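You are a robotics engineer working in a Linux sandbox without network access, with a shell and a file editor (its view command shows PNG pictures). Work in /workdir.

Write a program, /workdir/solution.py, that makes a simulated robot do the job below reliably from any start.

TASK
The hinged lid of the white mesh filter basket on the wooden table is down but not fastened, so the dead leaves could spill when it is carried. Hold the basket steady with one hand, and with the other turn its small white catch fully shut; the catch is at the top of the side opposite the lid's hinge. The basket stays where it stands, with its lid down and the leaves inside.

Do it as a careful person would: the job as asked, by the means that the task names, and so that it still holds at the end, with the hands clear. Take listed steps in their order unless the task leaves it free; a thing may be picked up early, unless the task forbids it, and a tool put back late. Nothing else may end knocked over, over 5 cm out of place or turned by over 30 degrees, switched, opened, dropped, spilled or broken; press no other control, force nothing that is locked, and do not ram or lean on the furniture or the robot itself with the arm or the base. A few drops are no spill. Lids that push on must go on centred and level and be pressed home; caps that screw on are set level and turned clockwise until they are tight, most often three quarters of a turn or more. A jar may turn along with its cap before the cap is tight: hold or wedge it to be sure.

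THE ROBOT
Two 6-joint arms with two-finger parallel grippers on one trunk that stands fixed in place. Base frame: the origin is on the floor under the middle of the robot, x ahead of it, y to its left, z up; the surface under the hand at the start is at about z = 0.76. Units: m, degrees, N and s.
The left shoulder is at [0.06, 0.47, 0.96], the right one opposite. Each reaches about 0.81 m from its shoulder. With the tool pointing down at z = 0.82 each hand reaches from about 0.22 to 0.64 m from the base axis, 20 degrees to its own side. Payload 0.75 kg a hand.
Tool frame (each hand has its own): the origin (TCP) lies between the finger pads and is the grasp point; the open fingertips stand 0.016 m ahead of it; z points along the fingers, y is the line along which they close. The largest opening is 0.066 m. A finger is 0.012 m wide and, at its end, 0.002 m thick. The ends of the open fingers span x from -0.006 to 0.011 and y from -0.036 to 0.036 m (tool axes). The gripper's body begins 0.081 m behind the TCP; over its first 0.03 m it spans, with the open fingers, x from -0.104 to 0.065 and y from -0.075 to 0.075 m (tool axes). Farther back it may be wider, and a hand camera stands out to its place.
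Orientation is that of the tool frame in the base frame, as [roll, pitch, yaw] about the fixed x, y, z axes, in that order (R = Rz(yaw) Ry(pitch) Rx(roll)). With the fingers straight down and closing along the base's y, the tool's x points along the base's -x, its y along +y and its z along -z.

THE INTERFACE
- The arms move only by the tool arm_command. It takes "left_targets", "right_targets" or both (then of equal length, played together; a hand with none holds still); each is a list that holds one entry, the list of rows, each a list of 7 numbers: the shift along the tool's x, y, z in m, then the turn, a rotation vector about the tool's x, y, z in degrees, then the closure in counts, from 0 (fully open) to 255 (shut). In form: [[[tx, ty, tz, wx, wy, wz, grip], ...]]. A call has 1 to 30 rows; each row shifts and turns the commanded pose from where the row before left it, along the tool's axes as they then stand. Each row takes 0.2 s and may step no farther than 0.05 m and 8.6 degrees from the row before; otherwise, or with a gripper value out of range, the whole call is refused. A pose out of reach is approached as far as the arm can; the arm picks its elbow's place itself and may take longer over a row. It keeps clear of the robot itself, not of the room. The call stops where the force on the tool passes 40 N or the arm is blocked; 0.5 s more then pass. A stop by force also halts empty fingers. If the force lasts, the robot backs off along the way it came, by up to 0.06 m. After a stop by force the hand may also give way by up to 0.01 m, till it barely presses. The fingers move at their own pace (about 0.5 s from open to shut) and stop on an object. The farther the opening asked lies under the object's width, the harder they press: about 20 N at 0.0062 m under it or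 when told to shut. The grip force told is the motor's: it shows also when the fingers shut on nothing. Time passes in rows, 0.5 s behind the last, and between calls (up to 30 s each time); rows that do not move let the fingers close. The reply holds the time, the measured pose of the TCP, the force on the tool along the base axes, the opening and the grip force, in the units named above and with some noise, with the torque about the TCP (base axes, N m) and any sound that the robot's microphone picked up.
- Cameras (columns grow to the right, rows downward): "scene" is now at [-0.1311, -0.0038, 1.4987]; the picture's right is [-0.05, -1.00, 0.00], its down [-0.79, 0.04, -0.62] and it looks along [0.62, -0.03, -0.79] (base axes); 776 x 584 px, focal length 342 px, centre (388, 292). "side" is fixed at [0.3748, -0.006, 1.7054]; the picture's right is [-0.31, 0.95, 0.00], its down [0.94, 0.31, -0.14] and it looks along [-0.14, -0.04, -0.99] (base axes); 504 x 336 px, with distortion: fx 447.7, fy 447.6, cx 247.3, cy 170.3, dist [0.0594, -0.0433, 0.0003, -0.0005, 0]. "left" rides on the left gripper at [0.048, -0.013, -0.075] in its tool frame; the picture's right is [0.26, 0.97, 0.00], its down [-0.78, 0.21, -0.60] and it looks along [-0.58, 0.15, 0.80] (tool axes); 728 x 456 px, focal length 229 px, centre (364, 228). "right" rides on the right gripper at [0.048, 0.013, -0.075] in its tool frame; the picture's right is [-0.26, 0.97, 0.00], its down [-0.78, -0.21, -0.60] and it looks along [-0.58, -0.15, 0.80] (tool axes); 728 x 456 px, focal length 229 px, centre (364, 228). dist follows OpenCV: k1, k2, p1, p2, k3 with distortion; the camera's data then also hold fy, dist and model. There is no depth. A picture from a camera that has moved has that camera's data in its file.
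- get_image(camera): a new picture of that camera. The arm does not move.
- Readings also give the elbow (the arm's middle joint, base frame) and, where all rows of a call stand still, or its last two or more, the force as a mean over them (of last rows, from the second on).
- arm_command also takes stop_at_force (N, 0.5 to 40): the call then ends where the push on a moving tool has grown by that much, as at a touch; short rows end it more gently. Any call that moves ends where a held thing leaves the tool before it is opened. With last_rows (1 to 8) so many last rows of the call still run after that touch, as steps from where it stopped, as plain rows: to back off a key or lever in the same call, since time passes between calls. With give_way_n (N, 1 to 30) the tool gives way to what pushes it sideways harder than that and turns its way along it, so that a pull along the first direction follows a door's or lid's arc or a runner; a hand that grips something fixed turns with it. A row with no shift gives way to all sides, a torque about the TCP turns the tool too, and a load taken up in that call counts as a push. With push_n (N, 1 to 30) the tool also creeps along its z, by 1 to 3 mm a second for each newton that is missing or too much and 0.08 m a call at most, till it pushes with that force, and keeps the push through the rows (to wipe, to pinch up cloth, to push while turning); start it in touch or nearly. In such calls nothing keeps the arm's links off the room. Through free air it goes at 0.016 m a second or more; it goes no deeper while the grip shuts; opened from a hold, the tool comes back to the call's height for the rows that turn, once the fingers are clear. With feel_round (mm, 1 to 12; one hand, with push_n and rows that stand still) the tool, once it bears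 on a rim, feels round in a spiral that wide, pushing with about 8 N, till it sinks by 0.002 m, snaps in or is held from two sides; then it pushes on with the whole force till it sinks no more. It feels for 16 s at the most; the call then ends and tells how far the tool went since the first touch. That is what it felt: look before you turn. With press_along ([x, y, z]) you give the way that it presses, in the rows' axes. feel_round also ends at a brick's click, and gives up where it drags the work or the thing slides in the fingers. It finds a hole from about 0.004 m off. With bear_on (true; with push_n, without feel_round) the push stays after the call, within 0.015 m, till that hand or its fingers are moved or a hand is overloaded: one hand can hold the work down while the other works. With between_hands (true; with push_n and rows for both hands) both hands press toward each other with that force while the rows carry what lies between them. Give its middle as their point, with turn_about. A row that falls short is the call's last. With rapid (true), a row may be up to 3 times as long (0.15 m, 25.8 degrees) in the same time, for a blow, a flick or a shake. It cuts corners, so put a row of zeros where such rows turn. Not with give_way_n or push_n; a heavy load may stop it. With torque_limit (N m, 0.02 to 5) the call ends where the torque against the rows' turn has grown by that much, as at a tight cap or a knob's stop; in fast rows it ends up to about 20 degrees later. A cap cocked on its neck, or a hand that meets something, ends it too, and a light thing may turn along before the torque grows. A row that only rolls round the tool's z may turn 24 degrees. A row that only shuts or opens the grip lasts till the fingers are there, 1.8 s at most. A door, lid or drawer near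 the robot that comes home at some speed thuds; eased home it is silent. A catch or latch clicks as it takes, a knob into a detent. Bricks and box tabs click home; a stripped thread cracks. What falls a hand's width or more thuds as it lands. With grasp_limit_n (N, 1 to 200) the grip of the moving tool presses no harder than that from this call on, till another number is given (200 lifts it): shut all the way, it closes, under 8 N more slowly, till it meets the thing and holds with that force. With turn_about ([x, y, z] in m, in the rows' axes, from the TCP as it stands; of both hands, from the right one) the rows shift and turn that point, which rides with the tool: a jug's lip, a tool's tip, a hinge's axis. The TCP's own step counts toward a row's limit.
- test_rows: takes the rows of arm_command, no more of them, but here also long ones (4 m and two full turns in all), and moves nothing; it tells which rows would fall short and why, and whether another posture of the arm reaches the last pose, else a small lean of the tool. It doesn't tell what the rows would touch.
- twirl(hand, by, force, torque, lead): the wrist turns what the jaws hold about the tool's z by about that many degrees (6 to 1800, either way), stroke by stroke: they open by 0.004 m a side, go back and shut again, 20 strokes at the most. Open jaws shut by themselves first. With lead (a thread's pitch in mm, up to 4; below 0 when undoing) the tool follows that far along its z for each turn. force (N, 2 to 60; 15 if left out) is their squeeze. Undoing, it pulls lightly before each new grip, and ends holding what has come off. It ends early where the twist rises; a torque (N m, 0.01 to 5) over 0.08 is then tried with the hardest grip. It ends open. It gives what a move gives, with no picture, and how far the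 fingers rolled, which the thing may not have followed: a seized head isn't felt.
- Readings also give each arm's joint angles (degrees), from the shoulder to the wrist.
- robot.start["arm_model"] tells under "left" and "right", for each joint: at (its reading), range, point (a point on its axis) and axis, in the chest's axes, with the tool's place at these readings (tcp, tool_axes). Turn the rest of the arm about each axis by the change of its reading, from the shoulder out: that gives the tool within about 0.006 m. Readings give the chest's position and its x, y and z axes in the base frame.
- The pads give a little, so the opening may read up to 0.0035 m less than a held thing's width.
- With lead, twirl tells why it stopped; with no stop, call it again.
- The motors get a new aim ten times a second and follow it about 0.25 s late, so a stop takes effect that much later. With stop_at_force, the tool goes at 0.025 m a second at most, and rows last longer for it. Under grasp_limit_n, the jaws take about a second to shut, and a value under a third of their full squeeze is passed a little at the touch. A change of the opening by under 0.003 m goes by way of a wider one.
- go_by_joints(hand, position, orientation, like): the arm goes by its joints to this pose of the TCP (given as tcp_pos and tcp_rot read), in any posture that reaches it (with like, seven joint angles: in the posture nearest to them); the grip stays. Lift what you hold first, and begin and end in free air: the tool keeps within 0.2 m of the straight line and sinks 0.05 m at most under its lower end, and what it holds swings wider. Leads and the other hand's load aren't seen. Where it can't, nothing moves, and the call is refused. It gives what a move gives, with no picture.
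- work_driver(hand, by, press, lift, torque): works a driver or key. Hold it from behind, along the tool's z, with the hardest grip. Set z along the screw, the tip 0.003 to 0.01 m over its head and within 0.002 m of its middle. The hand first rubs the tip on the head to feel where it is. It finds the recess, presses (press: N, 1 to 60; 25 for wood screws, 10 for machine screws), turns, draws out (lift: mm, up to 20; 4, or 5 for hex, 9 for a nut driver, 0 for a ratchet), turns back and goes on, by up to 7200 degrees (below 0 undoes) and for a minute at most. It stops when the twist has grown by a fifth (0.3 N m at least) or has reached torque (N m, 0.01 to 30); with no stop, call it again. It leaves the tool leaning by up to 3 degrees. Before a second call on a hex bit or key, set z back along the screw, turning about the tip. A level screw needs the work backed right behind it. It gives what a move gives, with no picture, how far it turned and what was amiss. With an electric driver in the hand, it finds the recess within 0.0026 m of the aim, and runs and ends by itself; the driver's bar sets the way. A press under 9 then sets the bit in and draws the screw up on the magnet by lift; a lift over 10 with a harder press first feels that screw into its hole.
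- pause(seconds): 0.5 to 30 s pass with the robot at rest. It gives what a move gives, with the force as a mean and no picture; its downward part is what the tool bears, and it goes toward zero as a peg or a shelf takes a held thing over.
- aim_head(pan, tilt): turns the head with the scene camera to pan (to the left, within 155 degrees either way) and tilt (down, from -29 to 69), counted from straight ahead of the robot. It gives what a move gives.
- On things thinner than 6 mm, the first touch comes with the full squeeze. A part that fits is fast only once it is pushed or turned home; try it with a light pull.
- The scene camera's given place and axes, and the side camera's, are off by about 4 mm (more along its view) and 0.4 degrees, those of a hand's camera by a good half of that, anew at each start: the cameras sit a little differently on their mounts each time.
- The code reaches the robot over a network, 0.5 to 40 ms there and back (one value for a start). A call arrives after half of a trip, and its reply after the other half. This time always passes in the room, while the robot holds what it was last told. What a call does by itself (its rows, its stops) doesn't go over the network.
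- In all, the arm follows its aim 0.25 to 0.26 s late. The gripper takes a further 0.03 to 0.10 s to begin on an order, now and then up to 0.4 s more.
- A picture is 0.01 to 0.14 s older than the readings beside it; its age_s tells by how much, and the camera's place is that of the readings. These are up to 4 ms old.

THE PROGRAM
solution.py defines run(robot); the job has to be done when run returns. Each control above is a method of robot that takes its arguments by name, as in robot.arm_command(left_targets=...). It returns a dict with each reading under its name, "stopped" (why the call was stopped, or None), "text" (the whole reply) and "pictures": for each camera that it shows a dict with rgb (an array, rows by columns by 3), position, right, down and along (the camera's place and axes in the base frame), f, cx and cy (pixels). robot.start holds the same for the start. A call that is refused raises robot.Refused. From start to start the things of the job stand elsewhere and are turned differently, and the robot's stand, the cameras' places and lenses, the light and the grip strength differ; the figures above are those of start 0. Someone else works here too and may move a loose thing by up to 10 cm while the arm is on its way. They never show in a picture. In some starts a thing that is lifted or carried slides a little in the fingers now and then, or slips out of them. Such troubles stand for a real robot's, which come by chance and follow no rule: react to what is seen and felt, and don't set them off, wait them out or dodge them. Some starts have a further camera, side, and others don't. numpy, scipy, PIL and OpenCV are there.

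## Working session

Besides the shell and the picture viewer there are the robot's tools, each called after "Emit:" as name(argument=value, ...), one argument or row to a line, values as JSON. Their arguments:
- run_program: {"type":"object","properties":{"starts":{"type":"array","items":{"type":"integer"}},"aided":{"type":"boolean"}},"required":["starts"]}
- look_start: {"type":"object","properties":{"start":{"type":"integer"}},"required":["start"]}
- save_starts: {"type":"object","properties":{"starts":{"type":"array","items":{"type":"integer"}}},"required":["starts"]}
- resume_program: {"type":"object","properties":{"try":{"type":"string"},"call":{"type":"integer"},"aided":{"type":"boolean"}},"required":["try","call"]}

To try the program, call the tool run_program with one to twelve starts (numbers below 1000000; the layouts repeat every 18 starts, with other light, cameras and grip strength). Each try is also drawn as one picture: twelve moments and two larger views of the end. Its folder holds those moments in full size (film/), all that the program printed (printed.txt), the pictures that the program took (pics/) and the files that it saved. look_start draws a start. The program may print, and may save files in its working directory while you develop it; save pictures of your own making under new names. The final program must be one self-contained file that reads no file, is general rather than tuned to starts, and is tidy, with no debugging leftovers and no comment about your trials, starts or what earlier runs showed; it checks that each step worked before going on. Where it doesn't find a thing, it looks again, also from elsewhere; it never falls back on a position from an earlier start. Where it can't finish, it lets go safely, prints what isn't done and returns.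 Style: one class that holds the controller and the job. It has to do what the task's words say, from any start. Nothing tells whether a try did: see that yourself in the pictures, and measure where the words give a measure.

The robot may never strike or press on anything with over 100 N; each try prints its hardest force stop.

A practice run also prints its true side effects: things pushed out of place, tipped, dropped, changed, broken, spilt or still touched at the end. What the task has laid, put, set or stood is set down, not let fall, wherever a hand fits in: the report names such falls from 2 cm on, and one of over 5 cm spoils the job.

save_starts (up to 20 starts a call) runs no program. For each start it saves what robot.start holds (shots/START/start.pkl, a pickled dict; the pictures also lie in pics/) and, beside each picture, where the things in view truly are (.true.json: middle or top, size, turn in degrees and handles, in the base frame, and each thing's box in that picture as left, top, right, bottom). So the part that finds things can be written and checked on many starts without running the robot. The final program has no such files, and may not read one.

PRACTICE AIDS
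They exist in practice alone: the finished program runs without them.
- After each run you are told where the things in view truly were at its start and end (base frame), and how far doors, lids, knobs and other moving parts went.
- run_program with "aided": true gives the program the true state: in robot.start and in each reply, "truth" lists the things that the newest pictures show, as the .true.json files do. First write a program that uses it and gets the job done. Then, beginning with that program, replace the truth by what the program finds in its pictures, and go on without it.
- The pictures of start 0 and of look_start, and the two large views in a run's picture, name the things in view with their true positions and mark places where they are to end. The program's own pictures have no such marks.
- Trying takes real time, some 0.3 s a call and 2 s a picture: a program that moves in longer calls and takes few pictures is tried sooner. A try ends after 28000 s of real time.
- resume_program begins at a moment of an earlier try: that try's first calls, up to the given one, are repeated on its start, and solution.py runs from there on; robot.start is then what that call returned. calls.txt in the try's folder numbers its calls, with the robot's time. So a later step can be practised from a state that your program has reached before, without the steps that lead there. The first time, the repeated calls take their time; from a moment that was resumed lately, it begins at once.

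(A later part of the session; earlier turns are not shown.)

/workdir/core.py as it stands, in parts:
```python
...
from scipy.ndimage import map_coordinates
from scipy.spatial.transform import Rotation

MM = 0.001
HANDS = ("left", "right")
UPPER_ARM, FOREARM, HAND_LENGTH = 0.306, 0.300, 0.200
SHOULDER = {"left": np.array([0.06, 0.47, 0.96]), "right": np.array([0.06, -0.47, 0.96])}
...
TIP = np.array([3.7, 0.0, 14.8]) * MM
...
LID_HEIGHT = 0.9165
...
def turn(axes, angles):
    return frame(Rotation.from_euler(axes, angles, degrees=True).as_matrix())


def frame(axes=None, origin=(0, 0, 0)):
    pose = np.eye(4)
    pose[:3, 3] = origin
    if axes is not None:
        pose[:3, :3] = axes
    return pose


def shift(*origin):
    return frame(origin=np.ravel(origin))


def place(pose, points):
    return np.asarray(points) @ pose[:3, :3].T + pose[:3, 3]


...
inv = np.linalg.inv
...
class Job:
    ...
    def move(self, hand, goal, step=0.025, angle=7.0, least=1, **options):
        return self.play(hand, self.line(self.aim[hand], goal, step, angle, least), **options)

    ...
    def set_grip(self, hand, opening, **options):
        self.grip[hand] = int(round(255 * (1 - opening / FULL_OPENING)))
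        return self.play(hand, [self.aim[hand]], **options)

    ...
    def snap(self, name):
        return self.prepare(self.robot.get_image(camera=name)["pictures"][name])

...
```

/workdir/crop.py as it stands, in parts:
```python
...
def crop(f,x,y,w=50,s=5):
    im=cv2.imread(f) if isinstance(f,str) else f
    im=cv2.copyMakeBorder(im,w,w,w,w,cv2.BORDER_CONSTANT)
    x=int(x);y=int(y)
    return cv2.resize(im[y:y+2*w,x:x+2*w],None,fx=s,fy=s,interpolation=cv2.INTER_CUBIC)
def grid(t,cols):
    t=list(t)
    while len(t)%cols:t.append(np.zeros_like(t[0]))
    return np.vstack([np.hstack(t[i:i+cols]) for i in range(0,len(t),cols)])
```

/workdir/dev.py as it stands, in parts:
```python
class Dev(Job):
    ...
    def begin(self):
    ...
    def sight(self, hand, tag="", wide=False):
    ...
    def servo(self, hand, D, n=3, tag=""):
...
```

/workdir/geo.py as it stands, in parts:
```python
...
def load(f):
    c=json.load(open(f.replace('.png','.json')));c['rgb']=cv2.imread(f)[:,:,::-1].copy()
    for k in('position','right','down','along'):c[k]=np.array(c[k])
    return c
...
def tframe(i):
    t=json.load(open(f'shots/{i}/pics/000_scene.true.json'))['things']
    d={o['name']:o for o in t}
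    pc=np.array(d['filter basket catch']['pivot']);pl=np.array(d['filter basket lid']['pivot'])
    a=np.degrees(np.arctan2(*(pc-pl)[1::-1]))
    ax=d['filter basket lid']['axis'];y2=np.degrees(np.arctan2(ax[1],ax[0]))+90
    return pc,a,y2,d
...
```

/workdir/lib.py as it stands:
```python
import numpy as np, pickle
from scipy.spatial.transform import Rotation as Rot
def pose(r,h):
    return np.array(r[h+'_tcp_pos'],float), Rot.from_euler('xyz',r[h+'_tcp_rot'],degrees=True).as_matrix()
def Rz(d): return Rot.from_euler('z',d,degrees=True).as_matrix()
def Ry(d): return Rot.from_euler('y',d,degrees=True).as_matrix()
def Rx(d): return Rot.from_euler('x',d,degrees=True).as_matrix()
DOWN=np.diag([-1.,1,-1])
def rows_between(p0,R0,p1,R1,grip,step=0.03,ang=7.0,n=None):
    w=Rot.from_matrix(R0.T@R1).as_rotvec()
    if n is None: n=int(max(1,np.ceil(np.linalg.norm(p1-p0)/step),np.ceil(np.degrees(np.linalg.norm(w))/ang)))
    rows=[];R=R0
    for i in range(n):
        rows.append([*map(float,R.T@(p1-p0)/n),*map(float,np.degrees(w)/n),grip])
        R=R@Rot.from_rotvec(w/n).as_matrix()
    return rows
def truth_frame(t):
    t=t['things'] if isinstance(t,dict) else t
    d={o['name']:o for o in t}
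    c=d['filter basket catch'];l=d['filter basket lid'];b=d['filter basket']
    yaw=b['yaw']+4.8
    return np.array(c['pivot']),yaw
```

```bash
cd /workdir && cat dev.py && cat e4.py && cat geo.py && cat crop.py && cat sheet.py && ls runs runs/005_start0 && cat shots/0/pics/000_scene.true.json
```

```text
class Dev(Job):
    def __init__(self, robot):
        super().__init__(robot)
        self.log = []
        np.set_printoptions(precision=1, suppress=True, linewidth=200)
        self.nominal = dict(self.mount)
        self.n = 0
    def begin(self):
        for hand in HANDS:
            self.calibrate(hand, self.prepare(self.robot.start["pictures"][hand]))
        for hand, s in (("left", 1), ("right", -1)):
            self.move(hand, shift(0.3, 0.3 * s, 1.08) @ turn("y", 180))
        B, m, v = self.find_in_scene(self.snap("scene"))
        x = B[:3, 0]
        self.basket = shift(B[0, 3], B[1, 3], LID_HEIGHT) @ turn("z", np.degrees(np.arctan2(x[1], x[0])))
        print("scene", m, v, self.basket[:3, 3] * 1000)
    def sight(self, hand, tag="", wide=False):
        p = self.snap(hand)
        cam = self.camera(p) @ inv(self.nominal[hand]) @ self.mount[hand]
        if hand in self.seen and not wide:
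            T, m, v = self.fit(p, inv(cam) @ self.seen[hand], self.lid, (9, 7, 5, 4, 3, 2, 2), (1.5, 0.006))
        if hand not in self.seen or wide or m < 0.8 * v:
            T, m, v = self.find_near(p, inv(cam) @ self.seen.get(hand, self.basket), 0.04)
        self.seen[hand] = cam @ T
        rel = inv(T) @ inv(self.mount[hand])
        self.rel = rel
        tr = [o for o in self.state.get("truth", []) if o["name"] in ("filter basket", "filter basket catch")]
        print(tag, hand, m, v, "tip", place(rel, TIP) * 1000, "z", rel[:3, 2] * 100, "F", self.state[hand + "_ft_force"], "T", self.state[hand + "_wrist_torque"], "w", self.state[hand + "_gripper_width"], self.state[hand + "_finger_force"],
              "seen", self.seen[hand][:3, 3] * 1000, [(o["centre"], o.get("yaw", o.get("now"))) for o in tr], self.state["stopped"], self.state.get("sound", ""))
        return rel
    def at(self, tip, axes):
        return shift(np.array(tip) * MM) @ axes @ shift(-TIP)
    def servo(self, hand, D, n=3, tag=""):
        for i in range(n):
            goal = self.seen.get(hand, self.basket) @ D
            if np.linalg.norm((goal - self.tool(hand))[:3, 3]) > 0.03 or np.linalg.norm(rotvec(inv(goal) @ self.tool(hand))) > 0.2:
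                self.swing(hand, goal)
            k = len(self.log)
            ok = self.settle(hand, goal)
            self.sight(hand, f"{tag} servo{i} ok={ok} n={len(self.log)-k} err={(place(self.tool(hand),TIP)-place(goal,TIP))*1000}")
def run(robot):
    J=Dev(robot);J.begin();h='right'
    ax=turn('z',-25)@turn('y',180-20)
    J.set_grip(h,0.0)
    for tag,xy in(('window',(-125,-35)),('bar',(-88,-40)),):
        J.servo(h,J.at((*xy,45),ax),1,tag)
        J.servo(h,J.at((*xy,8),ax),2,tag)
        for k in range(12):
            J.move(h,shift(0,0,-.003)@J.aim[h],least=2);J.sight(h,'down%d'%k)
        J.move(h,shift(0,0,.07)@J.aim[h])
    J.set_grip(h,0.066)
    # pin
    ax=turn('z',-10)@turn('y',180-20)
    J.servo(h,J.at((-125,-35,45),ax),1,tag)
    J.set_grip(h,0.0)
    J.servo(h,J.at((-125,-35,8),ax),1,tag)
    J.move(h,shift(0,0,-.005)@J.aim[h],least=2)
    r=robot.arm_command(right_targets=[[[0,0,0,0,0,0,255]]*15],push_n=6,bear_on=True,press_along=[float(v) for v in J.aim[h][2,:3]*-1]);J.state=r;print(r['text']);J.sight(h,'bear')
    import pickle;pickle.dump(J.log,open('log.pkl','wb'))
import numpy as np,cv2,json,pickle
from lib import *
def load(f):
    c=json.load(open(f.replace('.png','.json')));c['rgb']=cv2.imread(f)[:,:,::-1].copy()
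    for k in('position','right','down','along'):c[k]=np.array(c[k])
    return c
def proj(c,P):
    d=P-c['position'];z=d@c['along']
    return np.stack([c['cx']+c['f']*(d@c['right'])/z,c['cy']+c['f']*(d@c['down'])/z],-1)
def tframe(i):
    t=json.load(open(f'shots/{i}/pics/000_scene.true.json'))['things']
    d={o['name']:o for o in t}
    pc=np.array(d['filter basket catch']['pivot']);pl=np.array(d['filter basket lid']['pivot'])
    a=np.degrees(np.arctan2(*(pc-pl)[1::-1]))
    ax=d['filter basket lid']['axis'];y2=np.degrees(np.arctan2(ax[1],ax[0]))+90
    return pc,a,y2,d
if __name__=='__main__':
    L=[]
    for i in range(18):
        pc,a,y2,d=tframe(i)
        R=Rz(y2)
        f=lambda p:R.T@(np.array(p)-pc)*1000
        L.append([(a-y2+180)%360-180,(y2-d['filter basket']['yaw']+180)%360-180,*f(d['filter basket lid']['pivot']),*f(d['filter basket lid']['centre']),*f(d['filter basket lid']['handles'][0]),*f(d['filter basket']['centre']),*f(d['filter basket catch']['centre'])])
    np.set_printoptions(precision=1,suppress=True,linewidth=200)
    print(np.mean(L,0),np.std(L,0),sep='\n')
    off=np.mean(L,0)[0]
    def rect(c,pc,yaw,z=0.915,s=3000):
        u,v=np.meshgrid(np.arange(-0.2,0.03,1/s),np.arange(0.13,-0.13,-1/s))
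        P=np.stack([u,v,0*u],-1)@Rz(yaw).T+[pc[0],pc[1],z]
        q=proj(c,P).astype(np.float32)
        return cv2.remap(c['rgb'][:,:,::-1],q[...,0]-0.5,q[...,1]-0.5,cv2.INTER_CUBIC)
    pc,a,y2,d=tframe(0)
    P='runs/002_start0/pics/'
    ims=[rect(load(P+n+'.png'),pc,a-off) for n in('003_scene','010_left','033_right','008_left')]
    cv2.imwrite('v/a.png',np.vstack([np.hstack(ims[:2]),np.hstack(ims[2:])]))
import cv2,numpy as np
def crop(f,x,y,w=50,s=5):
    im=cv2.imread(f) if isinstance(f,str) else f
    im=cv2.copyMakeBorder(im,w,w,w,w,cv2.BORDER_CONSTANT)
    x=int(x);y=int(y)
    return cv2.resize(im[y:y+2*w,x:x+2*w],None,fx=s,fy=s,interpolation=cv2.INTER_CUBIC)
def grid(t,cols):
    t=list(t)
    while len(t)%cols:t.append(np.zeros_like(t[0]))
    return np.vstack([np.hstack(t[i:i+cols]) for i in range(0,len(t),cols)])
import sys,cv2,numpy as np
out=sys.argv[1];cols=int(sys.argv[2]);sc=float(sys.argv[3]);ims=[]
for f in sys.argv[4:]:
    im=cv2.imread(f);im=cv2.resize(im,(int(728*sc),int(456*sc)) if im.shape[1]!=776 else (int(728*sc),int(456*sc)),interpolation=cv2.INTER_CUBIC if sc>=1 else cv2.INTER_AREA)
    cv2.putText(im,'/'.join(f.split('/')[-3:]),(5,20),0,0.55,(0,255,255),2);ims.append(im)
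while len(ims)%cols: ims.append(np.zeros_like(ims[0]))
cv2.imwrite(out,np.vstack([np.hstack(ims[i:i+cols]) for i in range(0,len(ims),cols)]))
runs:
002_start0
003_start0
004_start0
004_start5
005_start0

runs/005_start0:
calls.txt
film
film.png
log.pkl
pics
printed.txt
solution.py
{"time_s": 0.0, "things": [{"name": "filter basket", "centre": [0.363, -0.034, 0.839], "size": [0.18, 0.224, 0.158], "yaw": 82.0, "tilt": 0, "foot_top_z": [0.76, 0.917], "box": [352, 250, 432, 353]}, {"name": "filter basket catch", "centre": [0.366, 0.051, 0.921], "handles": [[0.369, 0.051, 0.924]], "moves": "turns", "axis": [0.0, 0.0, 1.0], "pivot": [0.369, 0.051, 0.918], "now": 0.0, "shut_open": [90.0, 0.0], "box": [351, 275, 355, 287]}, {"name": "filter basket lid", "centre": [0.361, -0.035, 0.91], "handles": [[0.311, 0.051, 0.914]], "moves": "turns", "axis": [1.0, -0.06, 0.0], "pivot": [0.446, -0.123, 0.909], "now": -0.0, "shut_open": [0.0, 120.0], "box": [350, 244, 434, 324]}, {"name": "dead leaf", "centre": [0.324, -0.063, 0.771], "size": [0.049, 0.023, 0.004], "yaw": 122.0, "tilt": 0, "foot_top_z": [0.769, 0.773]}, {"name": "dead leaf", "centre": [0.389, -0.062, 0.771], "size": [0.04, 0.021, 0.004], "yaw": 72.0, "tilt": 0, "foot_top_z": [0.769, 0.773]}, {"name": "dead leaf", "centre": [0.424, -0.07, 0.771], "size": [0.045, 0.021, 0.004], "yaw": 102.0, "tilt": 0, "foot_top_z": [0.769, 0.773]}, {"name": "dead leaf", "centre": [0.312, 0.002, 0.771], "size": [0.047, 0.025, 0.004], "yaw": 32.0, "tilt": 0, "foot_top_z": [0.769, 0.773]}, {"name": "dead leaf", "centre": [0.401, 0.002, 0.771], "size": [0.037, 0.02, 0.004], "yaw": 94.0, "tilt": 0, "foot_top_z": [0.769, 0.773], "box": [370, 303, 383, 309]}, {"name": "dead leaf", "centre": [0.435, -0.003, 0.771], "size": [0.043, 0.026, 0.004], "yaw":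 67.0, "tilt": 0, "foot_top_z": [0.769, 0.773], "box": [371, 292, 385, 300]}, {"name": "large o-ring", "centre": [0.36, 0.43, 0.762], "size": [0.064, 0.061, 0.004], "yaw": 90.0, "tilt": 0, "foot_top_z": [0.76, 0.764], "box": [194, 319, 221, 340]}, {"name": "rear right guide roller", "centre": [0.587, -0.367, 0.788], "moves": "turns", "axis": [0.0, 1.0, 0.0], "pivot": [0.587, -0.367, 0.788], "now": -0.0, "shut_open": [0.0, 360.0], "box": [495, 242, 505, 252]}, {"name": "spray bottle trigger", "centre": [0.403, 0.586, 0.985], "handles": [[0.405, 0.579, 0.98]], "moves": "turns", "axis": [0.94, 0.34, 0.0], "pivot": [0.401, 0.589, 1.008], "now": -0.0, "shut_open": [0.0, 20.0], "box": [83, 250, 103, 268]}, {"name": "power switch", "centre": [0.649, 0.372, 0.841], "handles": [[0.656, 0.372, 0.846]], "moves": "turns", "axis": [0.0, -1.0, 0.0], "pivot": [0.644, 0.372, 0.837], "now": -14.0, "shut_open": [-14.0, 14.0]}, {"name": "control box", "centre": [0.59, 0.45, 0.843], "size": [0.23, 0.17, 0.165], "yaw": 90.0, "tilt": 0, "foot_top_z": [0.76, 0.925], "handles": [[0.548, 0.45, 0.916]], "box": [152, 230, 266, 285]}, {"name": "small o-ring", "centre": [0.42, 0.51, 0.762], "size": [0.042, 0.04, 0.004], "yaw": 90.0, "tilt": 0, "foot_top_z": [0.76, 0.764], "box": [175, 305, 192, 318]}]}
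```

View /workdir/start0/pics/000_scene.png

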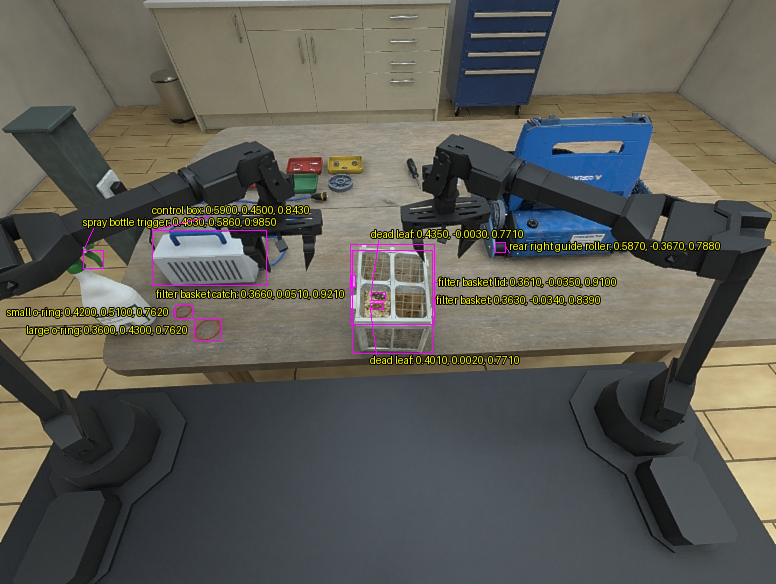

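```bash
cd /workdir && ls runs/002_start0/pics | grep png | head -50; ls runs/004_start5/pics | grep png | head -60; ls v; cat runs/005_start0/printed.txt | tail -20
```

```text
000_left.png
000_right.png
000_scene.png
000_side.png
003_scene.png
004_side.png
006_left.png
008_left.png
010_left.png
013_left.png
015_left.png
017_left.png
020_left.png
022_left.png
024_left.png
027_left.png
029_left.png
033_right.png
035_right.png
037_right.png
040_right.png
000_left.png
000_right.png
000_scene.png
000_side.png
a.png
b.png
h0.png
m0.png
m1.png
left_wrist_torque: [0.08, -0.03, -0.03]
left_gripper_width: 0.0662
left_finger_force: 0.0
left_joint angles: [35.1, -12.3, 0.0, 99.8, 0.3, 92.6, 35.0]
left_elbow: [0.055, 0.4728, 1.2684]
right_tcp_pos: [0.4027, -0.0607, 0.9295]
right_tcp_rot: [-180.0, 24.2, -105.8]
right_ft_force: [3.7, 1.9, 10.0]
right_mean force: [3.06, 1.99, 8.74]
right_still pressing with: 6
right_wrist_torque: [-0.26, 0.22, 0.07]
right_gripper_width: 0.0001
right_finger_force: 15.5
right_joint angles: [45.9, 24.1, 0.0, 84.9, 14.5, 50.4, -35.6]
right_elbow: [0.1844, -0.3411, 1.2111]
right joints allow a turn about the tool's z of: [210.0, -140.0]
chest position: [-0.0002, 0.0001, 0.96]
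chest axes: [[1.0, 0.0, 0.0001], [0.0, 1.0, 0.0], [-0.0001, 0.0, 1.0]]
head pan, tilt: [-2.9, 51.9]
bear right 183 205 tip [-119.   -35.9   -6.2] z [ 36.5  -7.7 -92.8] F [3.7, 1.9, 10.0] T [-0.26, 0.22, 0.07] w 0.0001 15.5 seen [379.5  64.  925.7] [([0.369, -0.026, 0.839], 83.0), ([0.37, 0.059, 0.921], 0.0)] None 
```

View /workdir/runs/005_start0/film.png

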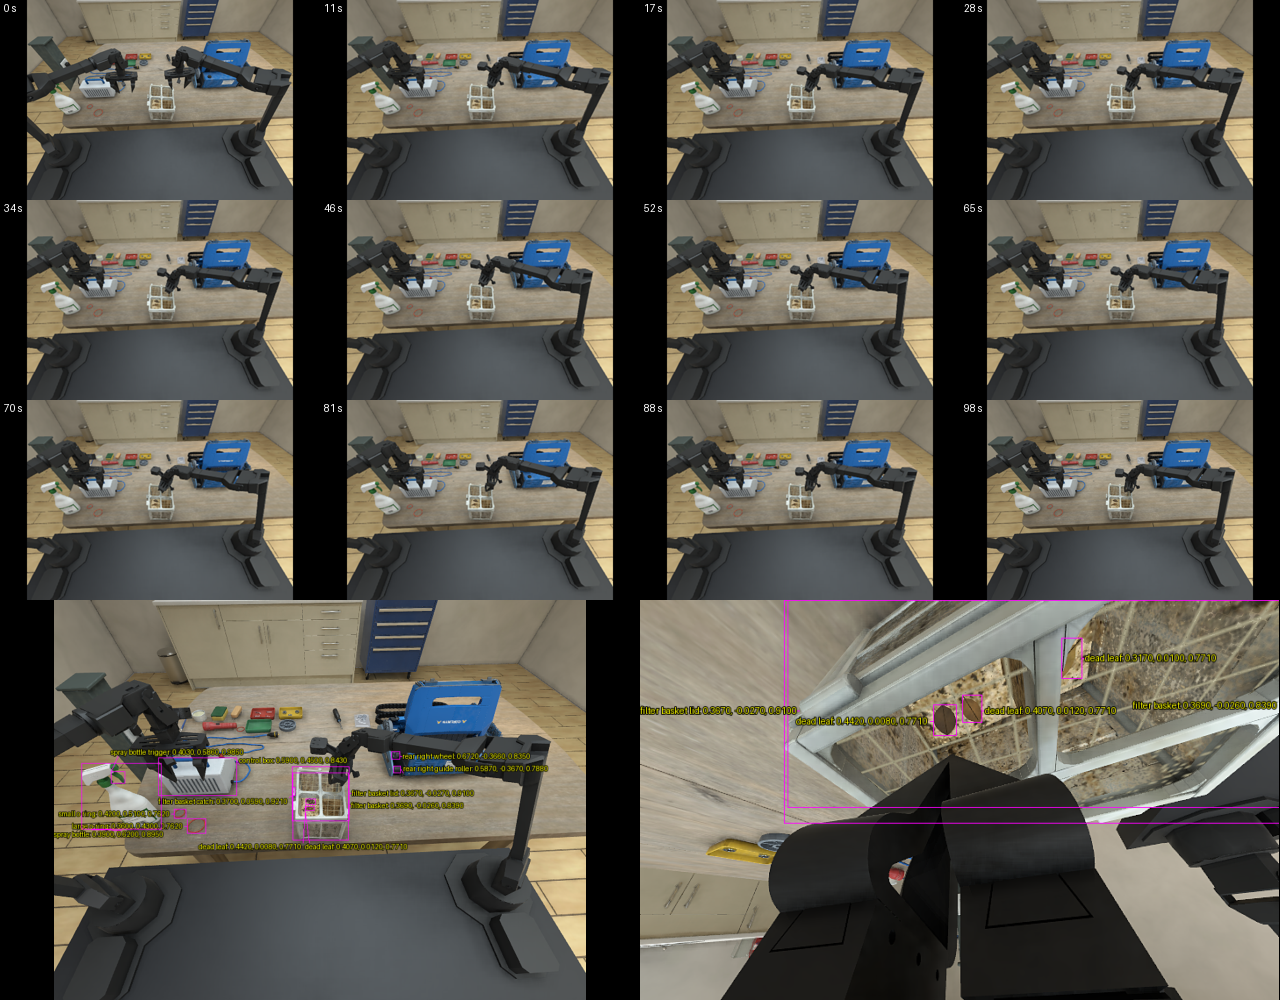

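```bash
cd /workdir && P=runs/002_start0/pics; python3 sheet.py v/a.png 2 1.0 $P/006_left.png $P/008_left.png $P/013_left.png $P/015_left.png $P/020_left.png $P/027_left.png $P/035_right.png $P/040_right.png
```

```text
(no output)
```

View /workdir/v/a.png

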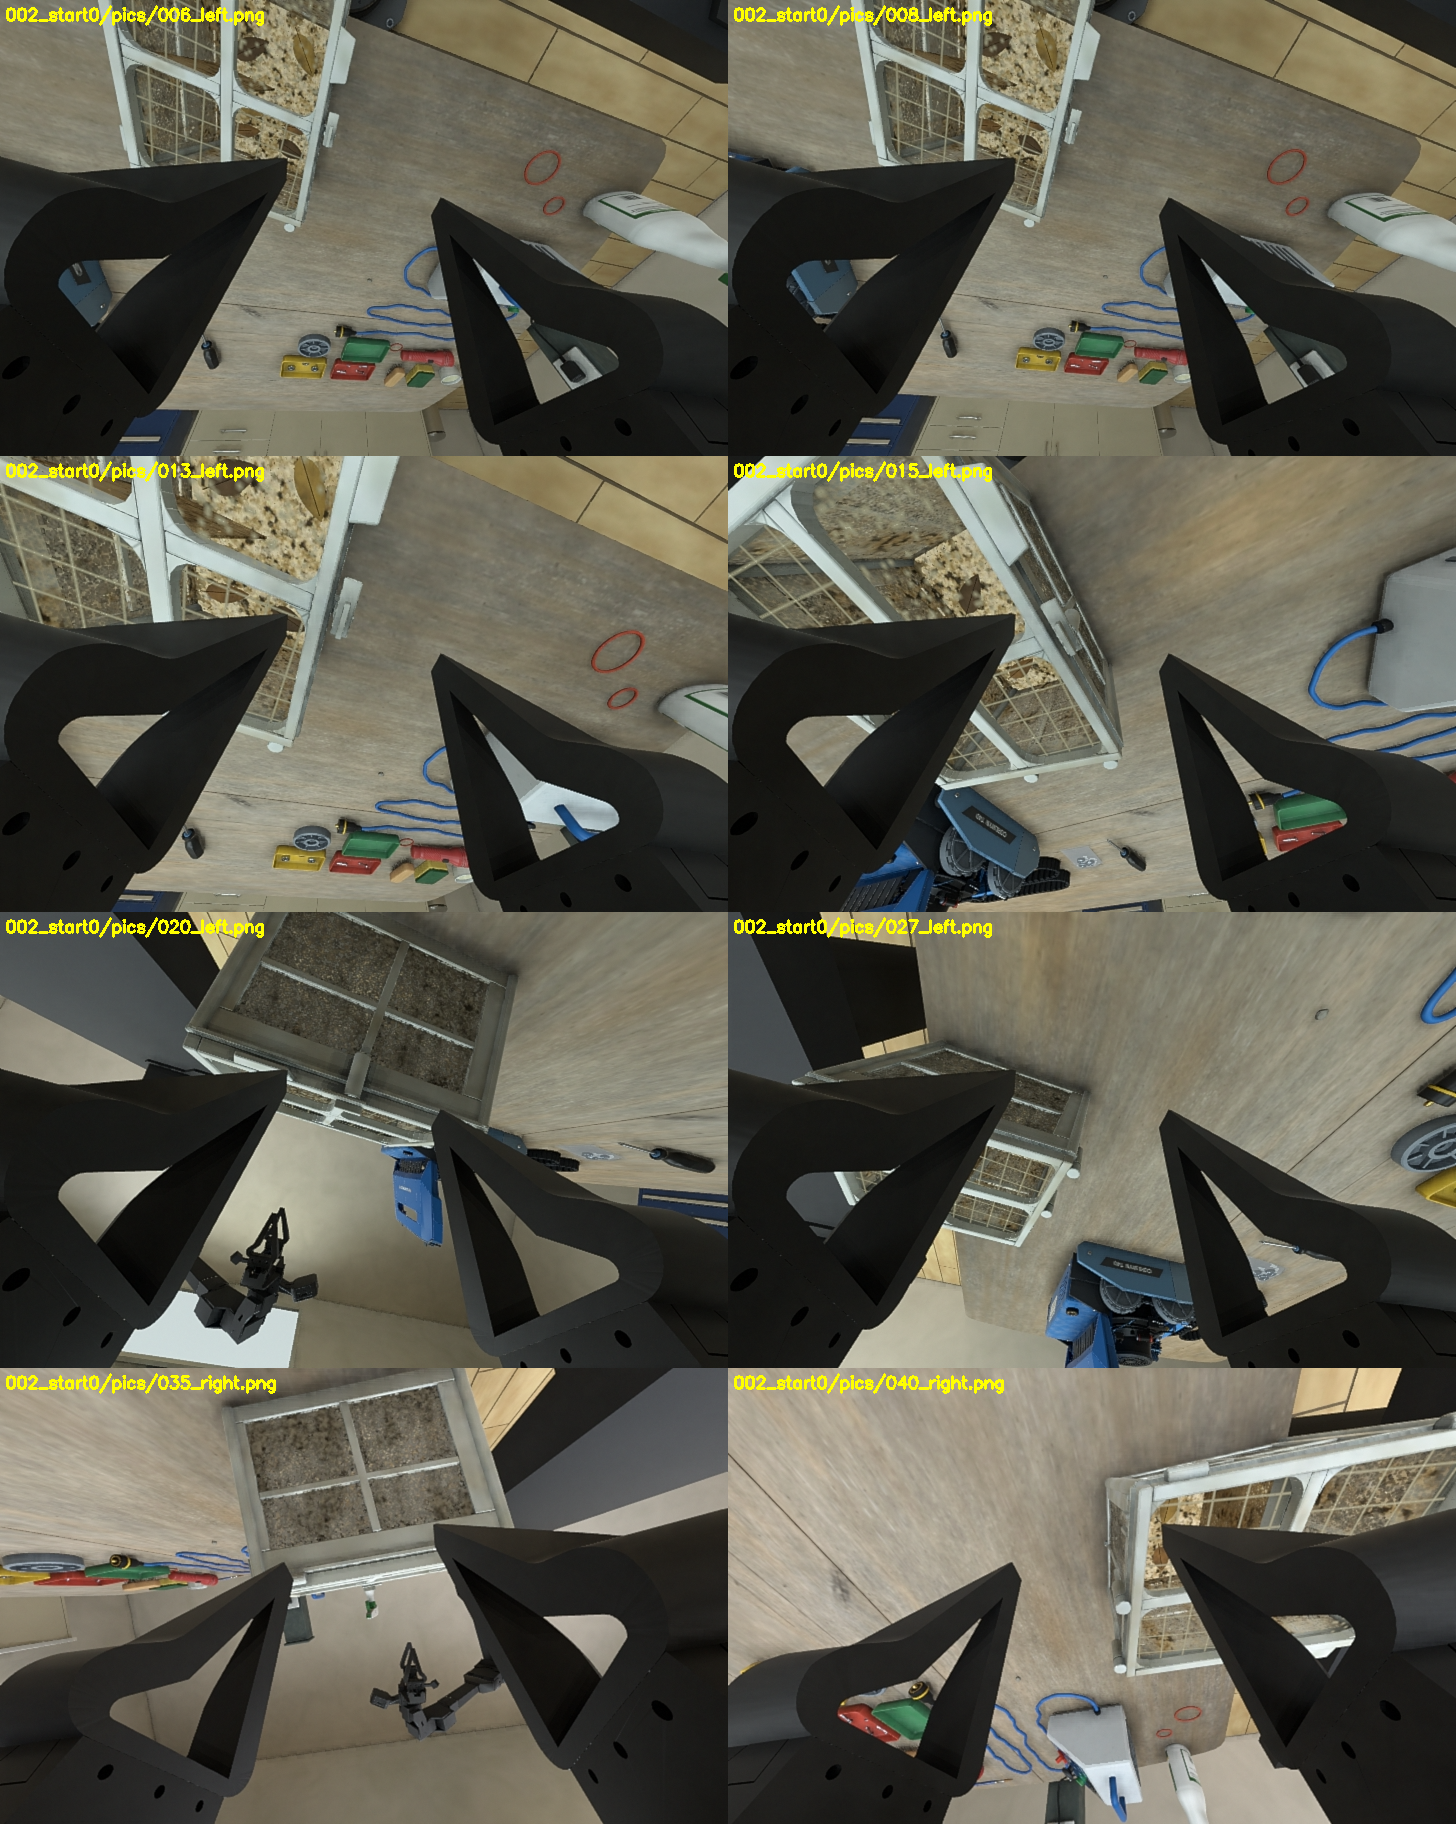

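```bash
cd /workdir && python3 - <<'E'
import pickle,numpy as np
s=pickle.load(open('shots/0/start.pkl','rb'))
for k,v in s['arm_model']['left'].items(): print(k,v)
from geo import *
for i in range(18):
    pc,a,y2,d=tframe(i);print(i,pc,round(a-27.2))
E
python3 - <<'E'
import cv2,sys
sys.path.insert(0,'/workdir')
from crop import *
P='/workdir/runs/002_start0/pics/'
cv2.imwrite('/workdir/v/a.png',grid([crop(P+'020_left.png',270,360,75,4),crop(P+'035_right.png',420,320,75,4),crop(P+'020_left.png',260,140,75,4),crop(P+'027_left.png',300,220,75,4),crop(P+'035_right.png',370,180,75,4),crop(P+'040_right.png',420,160,75,4)],3))
E
```

```text
at [50.57, 9.82, 0.0, 83.27, 0.12, 87.62, 50.49]
range [[-175.0, 175.0], [-104.0, 70.0], [0.0, 0.0], [2.0, 178.0], [-175.0, 175.0], [-105.0, 126.0], [-175.0, 175.0]]
point [[0.06, 0.47, -0.048], [0.06, 0.47, 0.0], [0.06, 0.47, 0.0], [0.1298, 0.3852, 0.2854], [0.2566, 0.2309, 0.2747], [0.32, 0.1538, 0.2693], [0.319, 0.1546, 0.1645]]
axis [[0.0, 0.0, -1.0], [0.7724, 0.6351, 0.0], [0.0, 0.0, 0.0], [0.7724, 0.6351, 0.0], [-0.6342, 0.7713, 0.0539], [0.7724, 0.6352, -0.002], [0.0095, -0.0083, 0.9999]]
slides [False, False, False, False, False, False, False]
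tcp [0.3182, 0.1554, 0.0695]
tool_axes [[-1.0, 0.0005, 0.0087], [0.0006, 1.0, 0.0083], [-0.0087, 0.0083, -0.9999]]
0 [0.369 0.051 0.918] 87
1 [0.436 0.052 0.918] -50
2 [ 0.498 -0.032  0.918] 43
3 [0.37  0.    0.918] 132
4 [ 0.415 -0.002  0.918] -206
5 [ 0.346 -0.075  0.918] -132
6 [ 0.41  -0.003  0.918] -194
7 [ 0.456 -0.034  0.918] -112
8 [ 0.534 -0.024  0.918] -54
9 [ 0.41  -0.041  0.918] -97
10 [ 0.427 -0.128  0.918] -85
11 [ 0.355 -0.08   0.918] -171
12 [ 0.414 -0.104  0.918] -130
13 [ 0.474 -0.057  0.918] 89
14 [0.393 0.043 0.918] -114
15 [ 0.558 -0.046  0.918] -29
16 [ 0.571 -0.073  0.918] -72
17 [ 0.363 -0.017  0.918] -135
```

View /workdir/v/a.png

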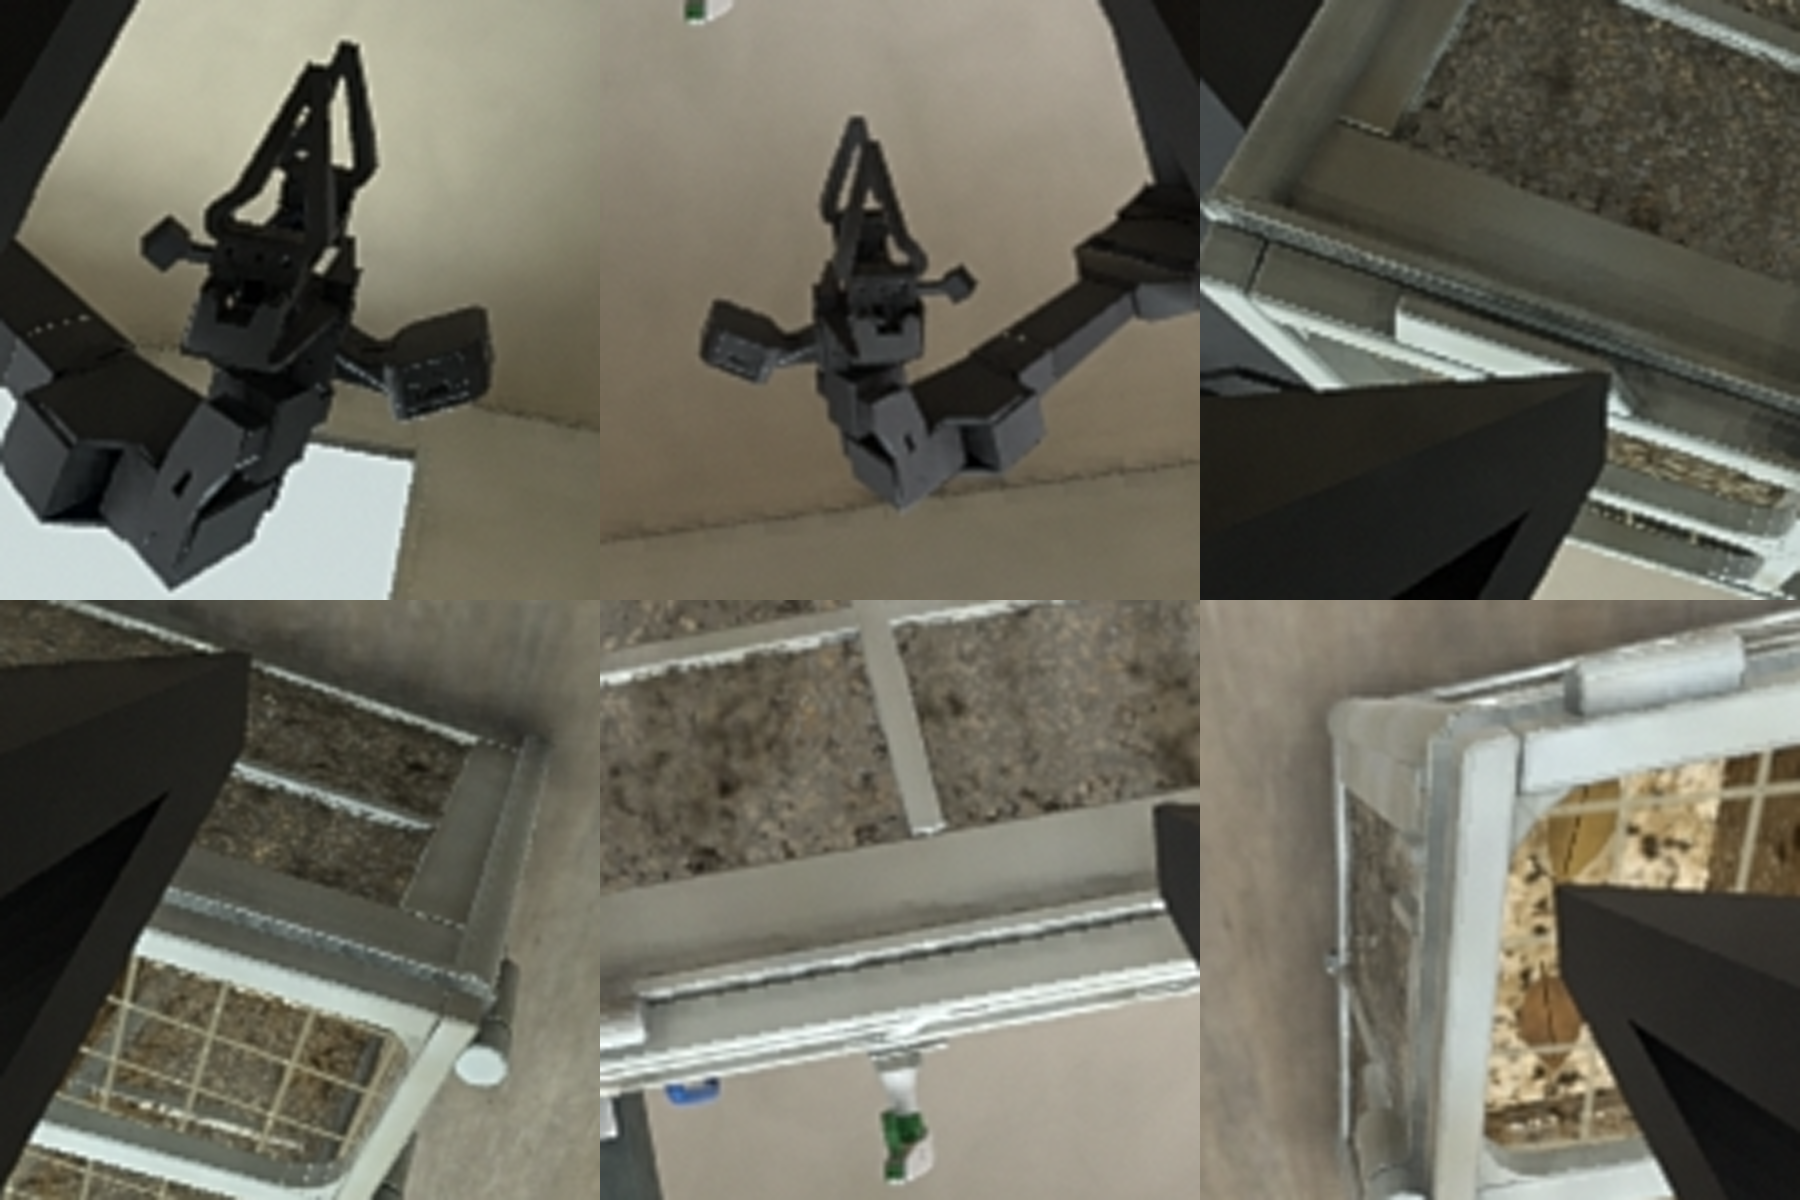

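```bash
cd /workdir && cat > plan.py <<'E'
UP = np.array([0.0, 0.0, 1.0])
JOINT_RANGE = np.array([(-170, 170), (-85, 76), (22, 160), (-170, 170), (-100, 120), (-168, 168)])
HAND_HULL = np.array([(0, 0, 0, 20), (0, 25, -40, 32), (0, -25, -40, 32), (0, 50, -100, 35), (0, -50, -100, 35),
                      (50, 0, -85, 22), (-75, 0, -110, 40), (0, 0, -110, 40), (0, 0, -155, 42), (0, 0, -200, 48)]) * MM
GRIP_SPOTS = [((-166.1, 58.0), 180.0), ((-166.1, -36.0), 180.0), ((-125.0, 107.8), 89.7), ((-50.0, 107.4), 89.7),
              ((-125.0, -91.6), -97.6), ((-52.0, -101.4), -97.6)]


class Planner(Job):
    @staticmethod
    def heading(degrees):
        return np.array([np.cos(np.radians(degrees)), np.sin(np.radians(degrees)), 0.0])

    def hull(self, hand, pose, joints):
        waist, lean = np.radians(joints[:2])
        elbow = SHOULDER[hand] + UPPER_ARM * (np.sin(lean) * self.heading(joints[0]) + np.cos(lean) * UP)
        centres = place(pose, HAND_HULL[:, :3])
        forearm = centres[-1] + np.outer([0.2, 0.4, 0.6, 0.8], elbow - centres[-1])
        return np.c_[np.r_[centres, forearm], np.r_[HAND_HULL[:, 3], [0.045] * 4]]

    def survey(self, hand, poses):
        joints = np.array([self.joints(hand, pose) for pose in poses])
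        margin = min((joints - JOINT_RANGE[:, 0]).min(), (JOINT_RANGE[:, 1] - joints).min(), joints[:, 4].min() - 18,
                     150 - np.ptp(joints, axis=0).max())
        return margin, np.concatenate([self.hull(hand, pose, q) for pose, q in zip(poses, joints)]), joints

    def over_catch(self, down, angle, flip):
        across = np.cross(down, self.heading(91.1 + angle))
        across *= flip / np.linalg.norm(across)
        axes = frame(np.transpose([np.cross(across, down), across, down]))
        return shift(0, 0, 0.006) @ axes @ shift(0, 0, -TIP[2])

    def over_rim(self, spot, tilt, skew, flip):
        (x, y), outward = spot
        rim = shift(x * MM, y * MM, 0) @ turn("z", outward)
        return rim @ shift(-0.0045, 0, -0.012) @ turn("y", 180 + tilt) @ turn("z", 90 * flip) @ turn("y", skew) @ shift(-TIP)

    def turn_options(self, hand, basket):
        toward = place(inv(basket), SHOULDER[hand])
        options = []
        for flip in (1, -1):
            for swerve in (0, -30, 30):
                for lean in range(0, 40, 3):
                    down = place(turn("yz", [lean, np.degrees(np.arctan2(toward[1], toward[0])) + swerve]), -UP)
                    poses = [basket @ self.over_catch(down, angle, flip) for angle in (-5, 30, 65, 100)]
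                    margin, hull, joints = self.survey(hand, poses + [shift(0.05 * UP) @ poses[0], shift(0.05 * UP) @ poses[-1]])
                    if margin > 0:
                        cost = (lean / 12) ** 2 + (max(0, 50 - joints[:, 2].min()) / 10) ** 2
                        options.append((cost, hull, (hand, down, flip), (lean, swerve, flip, joints[0])))
        return options

    def hold_options(self, hand, basket):
        options = []
        for spot in GRIP_SPOTS:
            for flip in (1, -1):
                for skew in (0, -15, 15, -30, 30):
                    pose = self.over_rim(spot, 35, skew, flip)
                    margin, hull, joints = self.survey(hand, [basket @ pose, shift(0.04 * UP) @ basket @ pose @ shift(0, 0, -0.03)])
                    if margin > 0:
                        cost = (skew / 20) ** 2 + (max(0, 50 - joints[:, 2].min()) / 10) ** 2 + (max(0, 20 - margin) / 15) ** 2
                        options.append((cost, hull, (hand, pose), (GRIP_SPOTS.index(spot), skew, flip, joints[0])))
        return options

    def plan(self, basket):
        plans = []
        for turner, holder in (HANDS, HANDS[::-1]):
            holds = self.hold_options(holder, basket)
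            for turning in sorted(self.turn_options(turner, basket), key=lambda option: option[0])[:20]:
                for holding in holds:
                    a, b = turning[1], holding[1]
                    gap = (cdist(a[:, :3], b[:, :3]) - a[:, 3:] - b[:, 3]).min()
                    if gap > 0.02:
                        plans.append((turning[0] + holding[0] + (max(0, 0.07 - gap) / 0.02) ** 2, gap, turning, holding))
        return min(plans, key=lambda plan: plan[0]) if plans else None
E
sed -i 's/^from scipy.spatial.transform import Rotation/from scipy.spatial.distance import cdist\nfrom scipy.spatial.transform import Rotation/' core.py
cat > t2.py <<'E'
import time
exec(open('core.py').read()+open('plan.py').read())
import geo
np.set_printoptions(precision=0,suppress=True,linewidth=200)
P=Planner.__new__(Planner)
for i in range(18):
    pc,a,y2,d=geo.tframe(i);B=shift(pc[0],pc[1],LID_HEIGHT)@turn('z',a-27.2)
    t=time.time();p=P.plan(B)
    print(i,round(a-27.2),'%.1f gap %.0f'%(p[0],p[1]*1000),p[2][2][0],p[2][3],p[3][3],'%.1fs'%(time.time()-t)) if p else print(i,None)
E
python3 t2.py
```

```text
0 87 0.2 gap 79 left (3, 0, 1, array([-54.,  44.,  54.,  -0.,  79., -46.])) (1, 0, -1, array([35., 28., 91., 40., 44., 13.])) 1.4s
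1 -50 4.1 gap 41 left (12, -30, 1, array([-46.,  48.,  49.,  -7.,  73., 100.])) (4, 0, 1, array([ 76.,  47.,  59., -31.,  51., -31.])) 1.9s
2 43 6.2 gap 58 right (24, 0, 1, array([45., 50., 47.,  0., 59., 95.])) (2, 15, -1, array([-72.,  43.,  68.,  38.,  49.,  40.])) 1.8s
3 132 1.5 gap 76 left (12, 0, -1, array([-57.,  46.,  51.,   0.,  71.,  86.])) (0, 0, -1, array([ 26.,  47.,  61.,  34.,  84., -23.])) 1.5s
4 -206 3.0 gap 81 left (18, 0, -1, array([-53.,  48.,  50.,  -0.,  65.,  68.])) (2, 0, -1, array([29., 32., 86., 33., 37., 33.])) 1.2s
5 -132 1.0 gap 62 right (6, 30, -1, array([53., 35., 69.,  3., 71., 97.])) (1, -15, 1, array([-34.,  44.,  67., -41.,  63.,  20.])) 1.2s
6 -194 2.8 gap 82 left (18, 0, -1, array([-54.,  47.,  51.,   0.,  64.,  56.])) (2, 0, -1, array([27., 39., 74., 35., 48., 22.])) 1.1s
7 -112 3.0 gap 81 right (18, 0, -1, array([48., 47., 50.,  0., 64., 74.])) (1, 0, 1, array([-26.,  50.,  55., -36.,  76.,   6.])) 1.1s
8 -54 8.6 gap 92 right (33, 0, -1, array([43., 51., 48.,  0., 47., 13.])) (0, 0, 1, array([-33.,  31.,  87., -24.,  31., -51.])) 1.0s
9 -97 1.1 gap 77 right (12, 0, -1, array([51., 44., 55., -0., 69., 63.])) (0, 0, 1, array([-28.,  46.,  62., -37.,  64.,  -6.])) 1.2s
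10 -85 0.4 gap 63 right (6, 30, -1, array([42., 38., 64.,  3., 73., 40.])) (0, 0, 1, array([-37.,  46.,  61., -32.,  52., -27.])) 1.4s
11 -171 0.3 gap 66 right (6, 0, 1, array([ 53.,  35.,  69.,   0.,  70., -42.])) (4, 0, 1, array([-38.,  48.,  58., -33.,  55., -25.])) 1.1s
12 -130 0.9 gap 66 right (6, 30, -1, array([45., 40., 62.,  3., 74., 88.])) (4, 15, 1, array([-42.,  35.,  81., -34.,  35., -55.])) 1.6s
13 89 10.7 gap 115 left (36, 0, 1, array([-52.,  54.,  45.,   0.,  46., -53.])) (0, 0, -1, array([20., 24., 99., 43., 52., -4.])) 1.7s
14 -114 4.5 gap 99 right (24, 0, -1, array([57., 48., 51.,  0., 57., 86.])) (1, 0, 1, array([-20.,  35.,  80., -37.,  72.,  18.])) 1.0s
15 -29 8.9 gap 89 right (33, 0, 1, array([ 40.,  52.,  47.,   0.,  48., 160.])) (0, 0, -1, array([-50.,  32.,  85.,  24.,  32.,  51.])) 1.2s
16 -72 8.0 gap 67 right (30, 0, -1, array([38., 52., 45., -0., 53., 27.])) (1, 0, 1, array([-36.,  42.,  70., -29.,  43., -37.])) 1.3s
17 -135 1.3 gap 70 right (9, 0, -1, array([ 56.,  45.,  54.,   0.,  73., 105.])) (1, -15, 1, array([-27.,  44.,  66., -40.,  70.,  28.])) 1.3s
```

```bash
cd /workdir && sed -i 's/class Dev(Job)/class Dev(Planner)/' dev.py && cat > e5.py <<'E'
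def run(robot):
    J=Dev(robot);J.begin()
    _,gap,turning,holding=J.plan(J.basket)
    t,down,flip=turning[2];h,H=holding[2]
    print(turning[3],holding[3])
    J.servo(h,shift(0,0,.05)@H@shift(0,0,-.02),1,'hover')
    J.set_grip(h,0.044)
    J.servo(h,shift(0,0,.025)@H,1,'above')
    J.servo(h,H,2,'at')
    for w in (0.03,0.024,0.018,0.0):
        J.set_grip(h,w);J.sight(h,'close%g'%w)
    J.snap('scene')
    C=J.over_catch(down,0,flip)
    J.servo(t,shift(0,0,.06)@C,1,'hover')
    J.set_grip(t,0.012)
    J.servo(t,shift(0,0,.015)@C,2,'above')
    J.servo(t,C,2,'at')
    J.set_grip(t,0);J.sight(t,'shut')
    for k in range(10):
        J.move(t,J.aim[t]@turn('z',-10),angle=5);J.sight(t,'roll%d'%k)
        print([l for l in J.state['text'].split('\n') if 'sound' in l or 'click' in l])
    J.set_grip(t,0.012);J.sight(t,'open')
    J.move(t,shift(0,0,.03)@J.aim[t],step=0.01);J.sight(t,'up')
    J.set_grip(t,0.066);J.sight(t,'up')
    J.move(t,shift(0,0,.03)@J.aim[t],step=0.01);J.sight(t,'up');J.sight(h,'end')
    import pickle;pickle.dump(J.log,open('log.pkl','wb'))
E
cat core.py plan.py dev.py e5.py > solution.py
```

```text
(no output)
```

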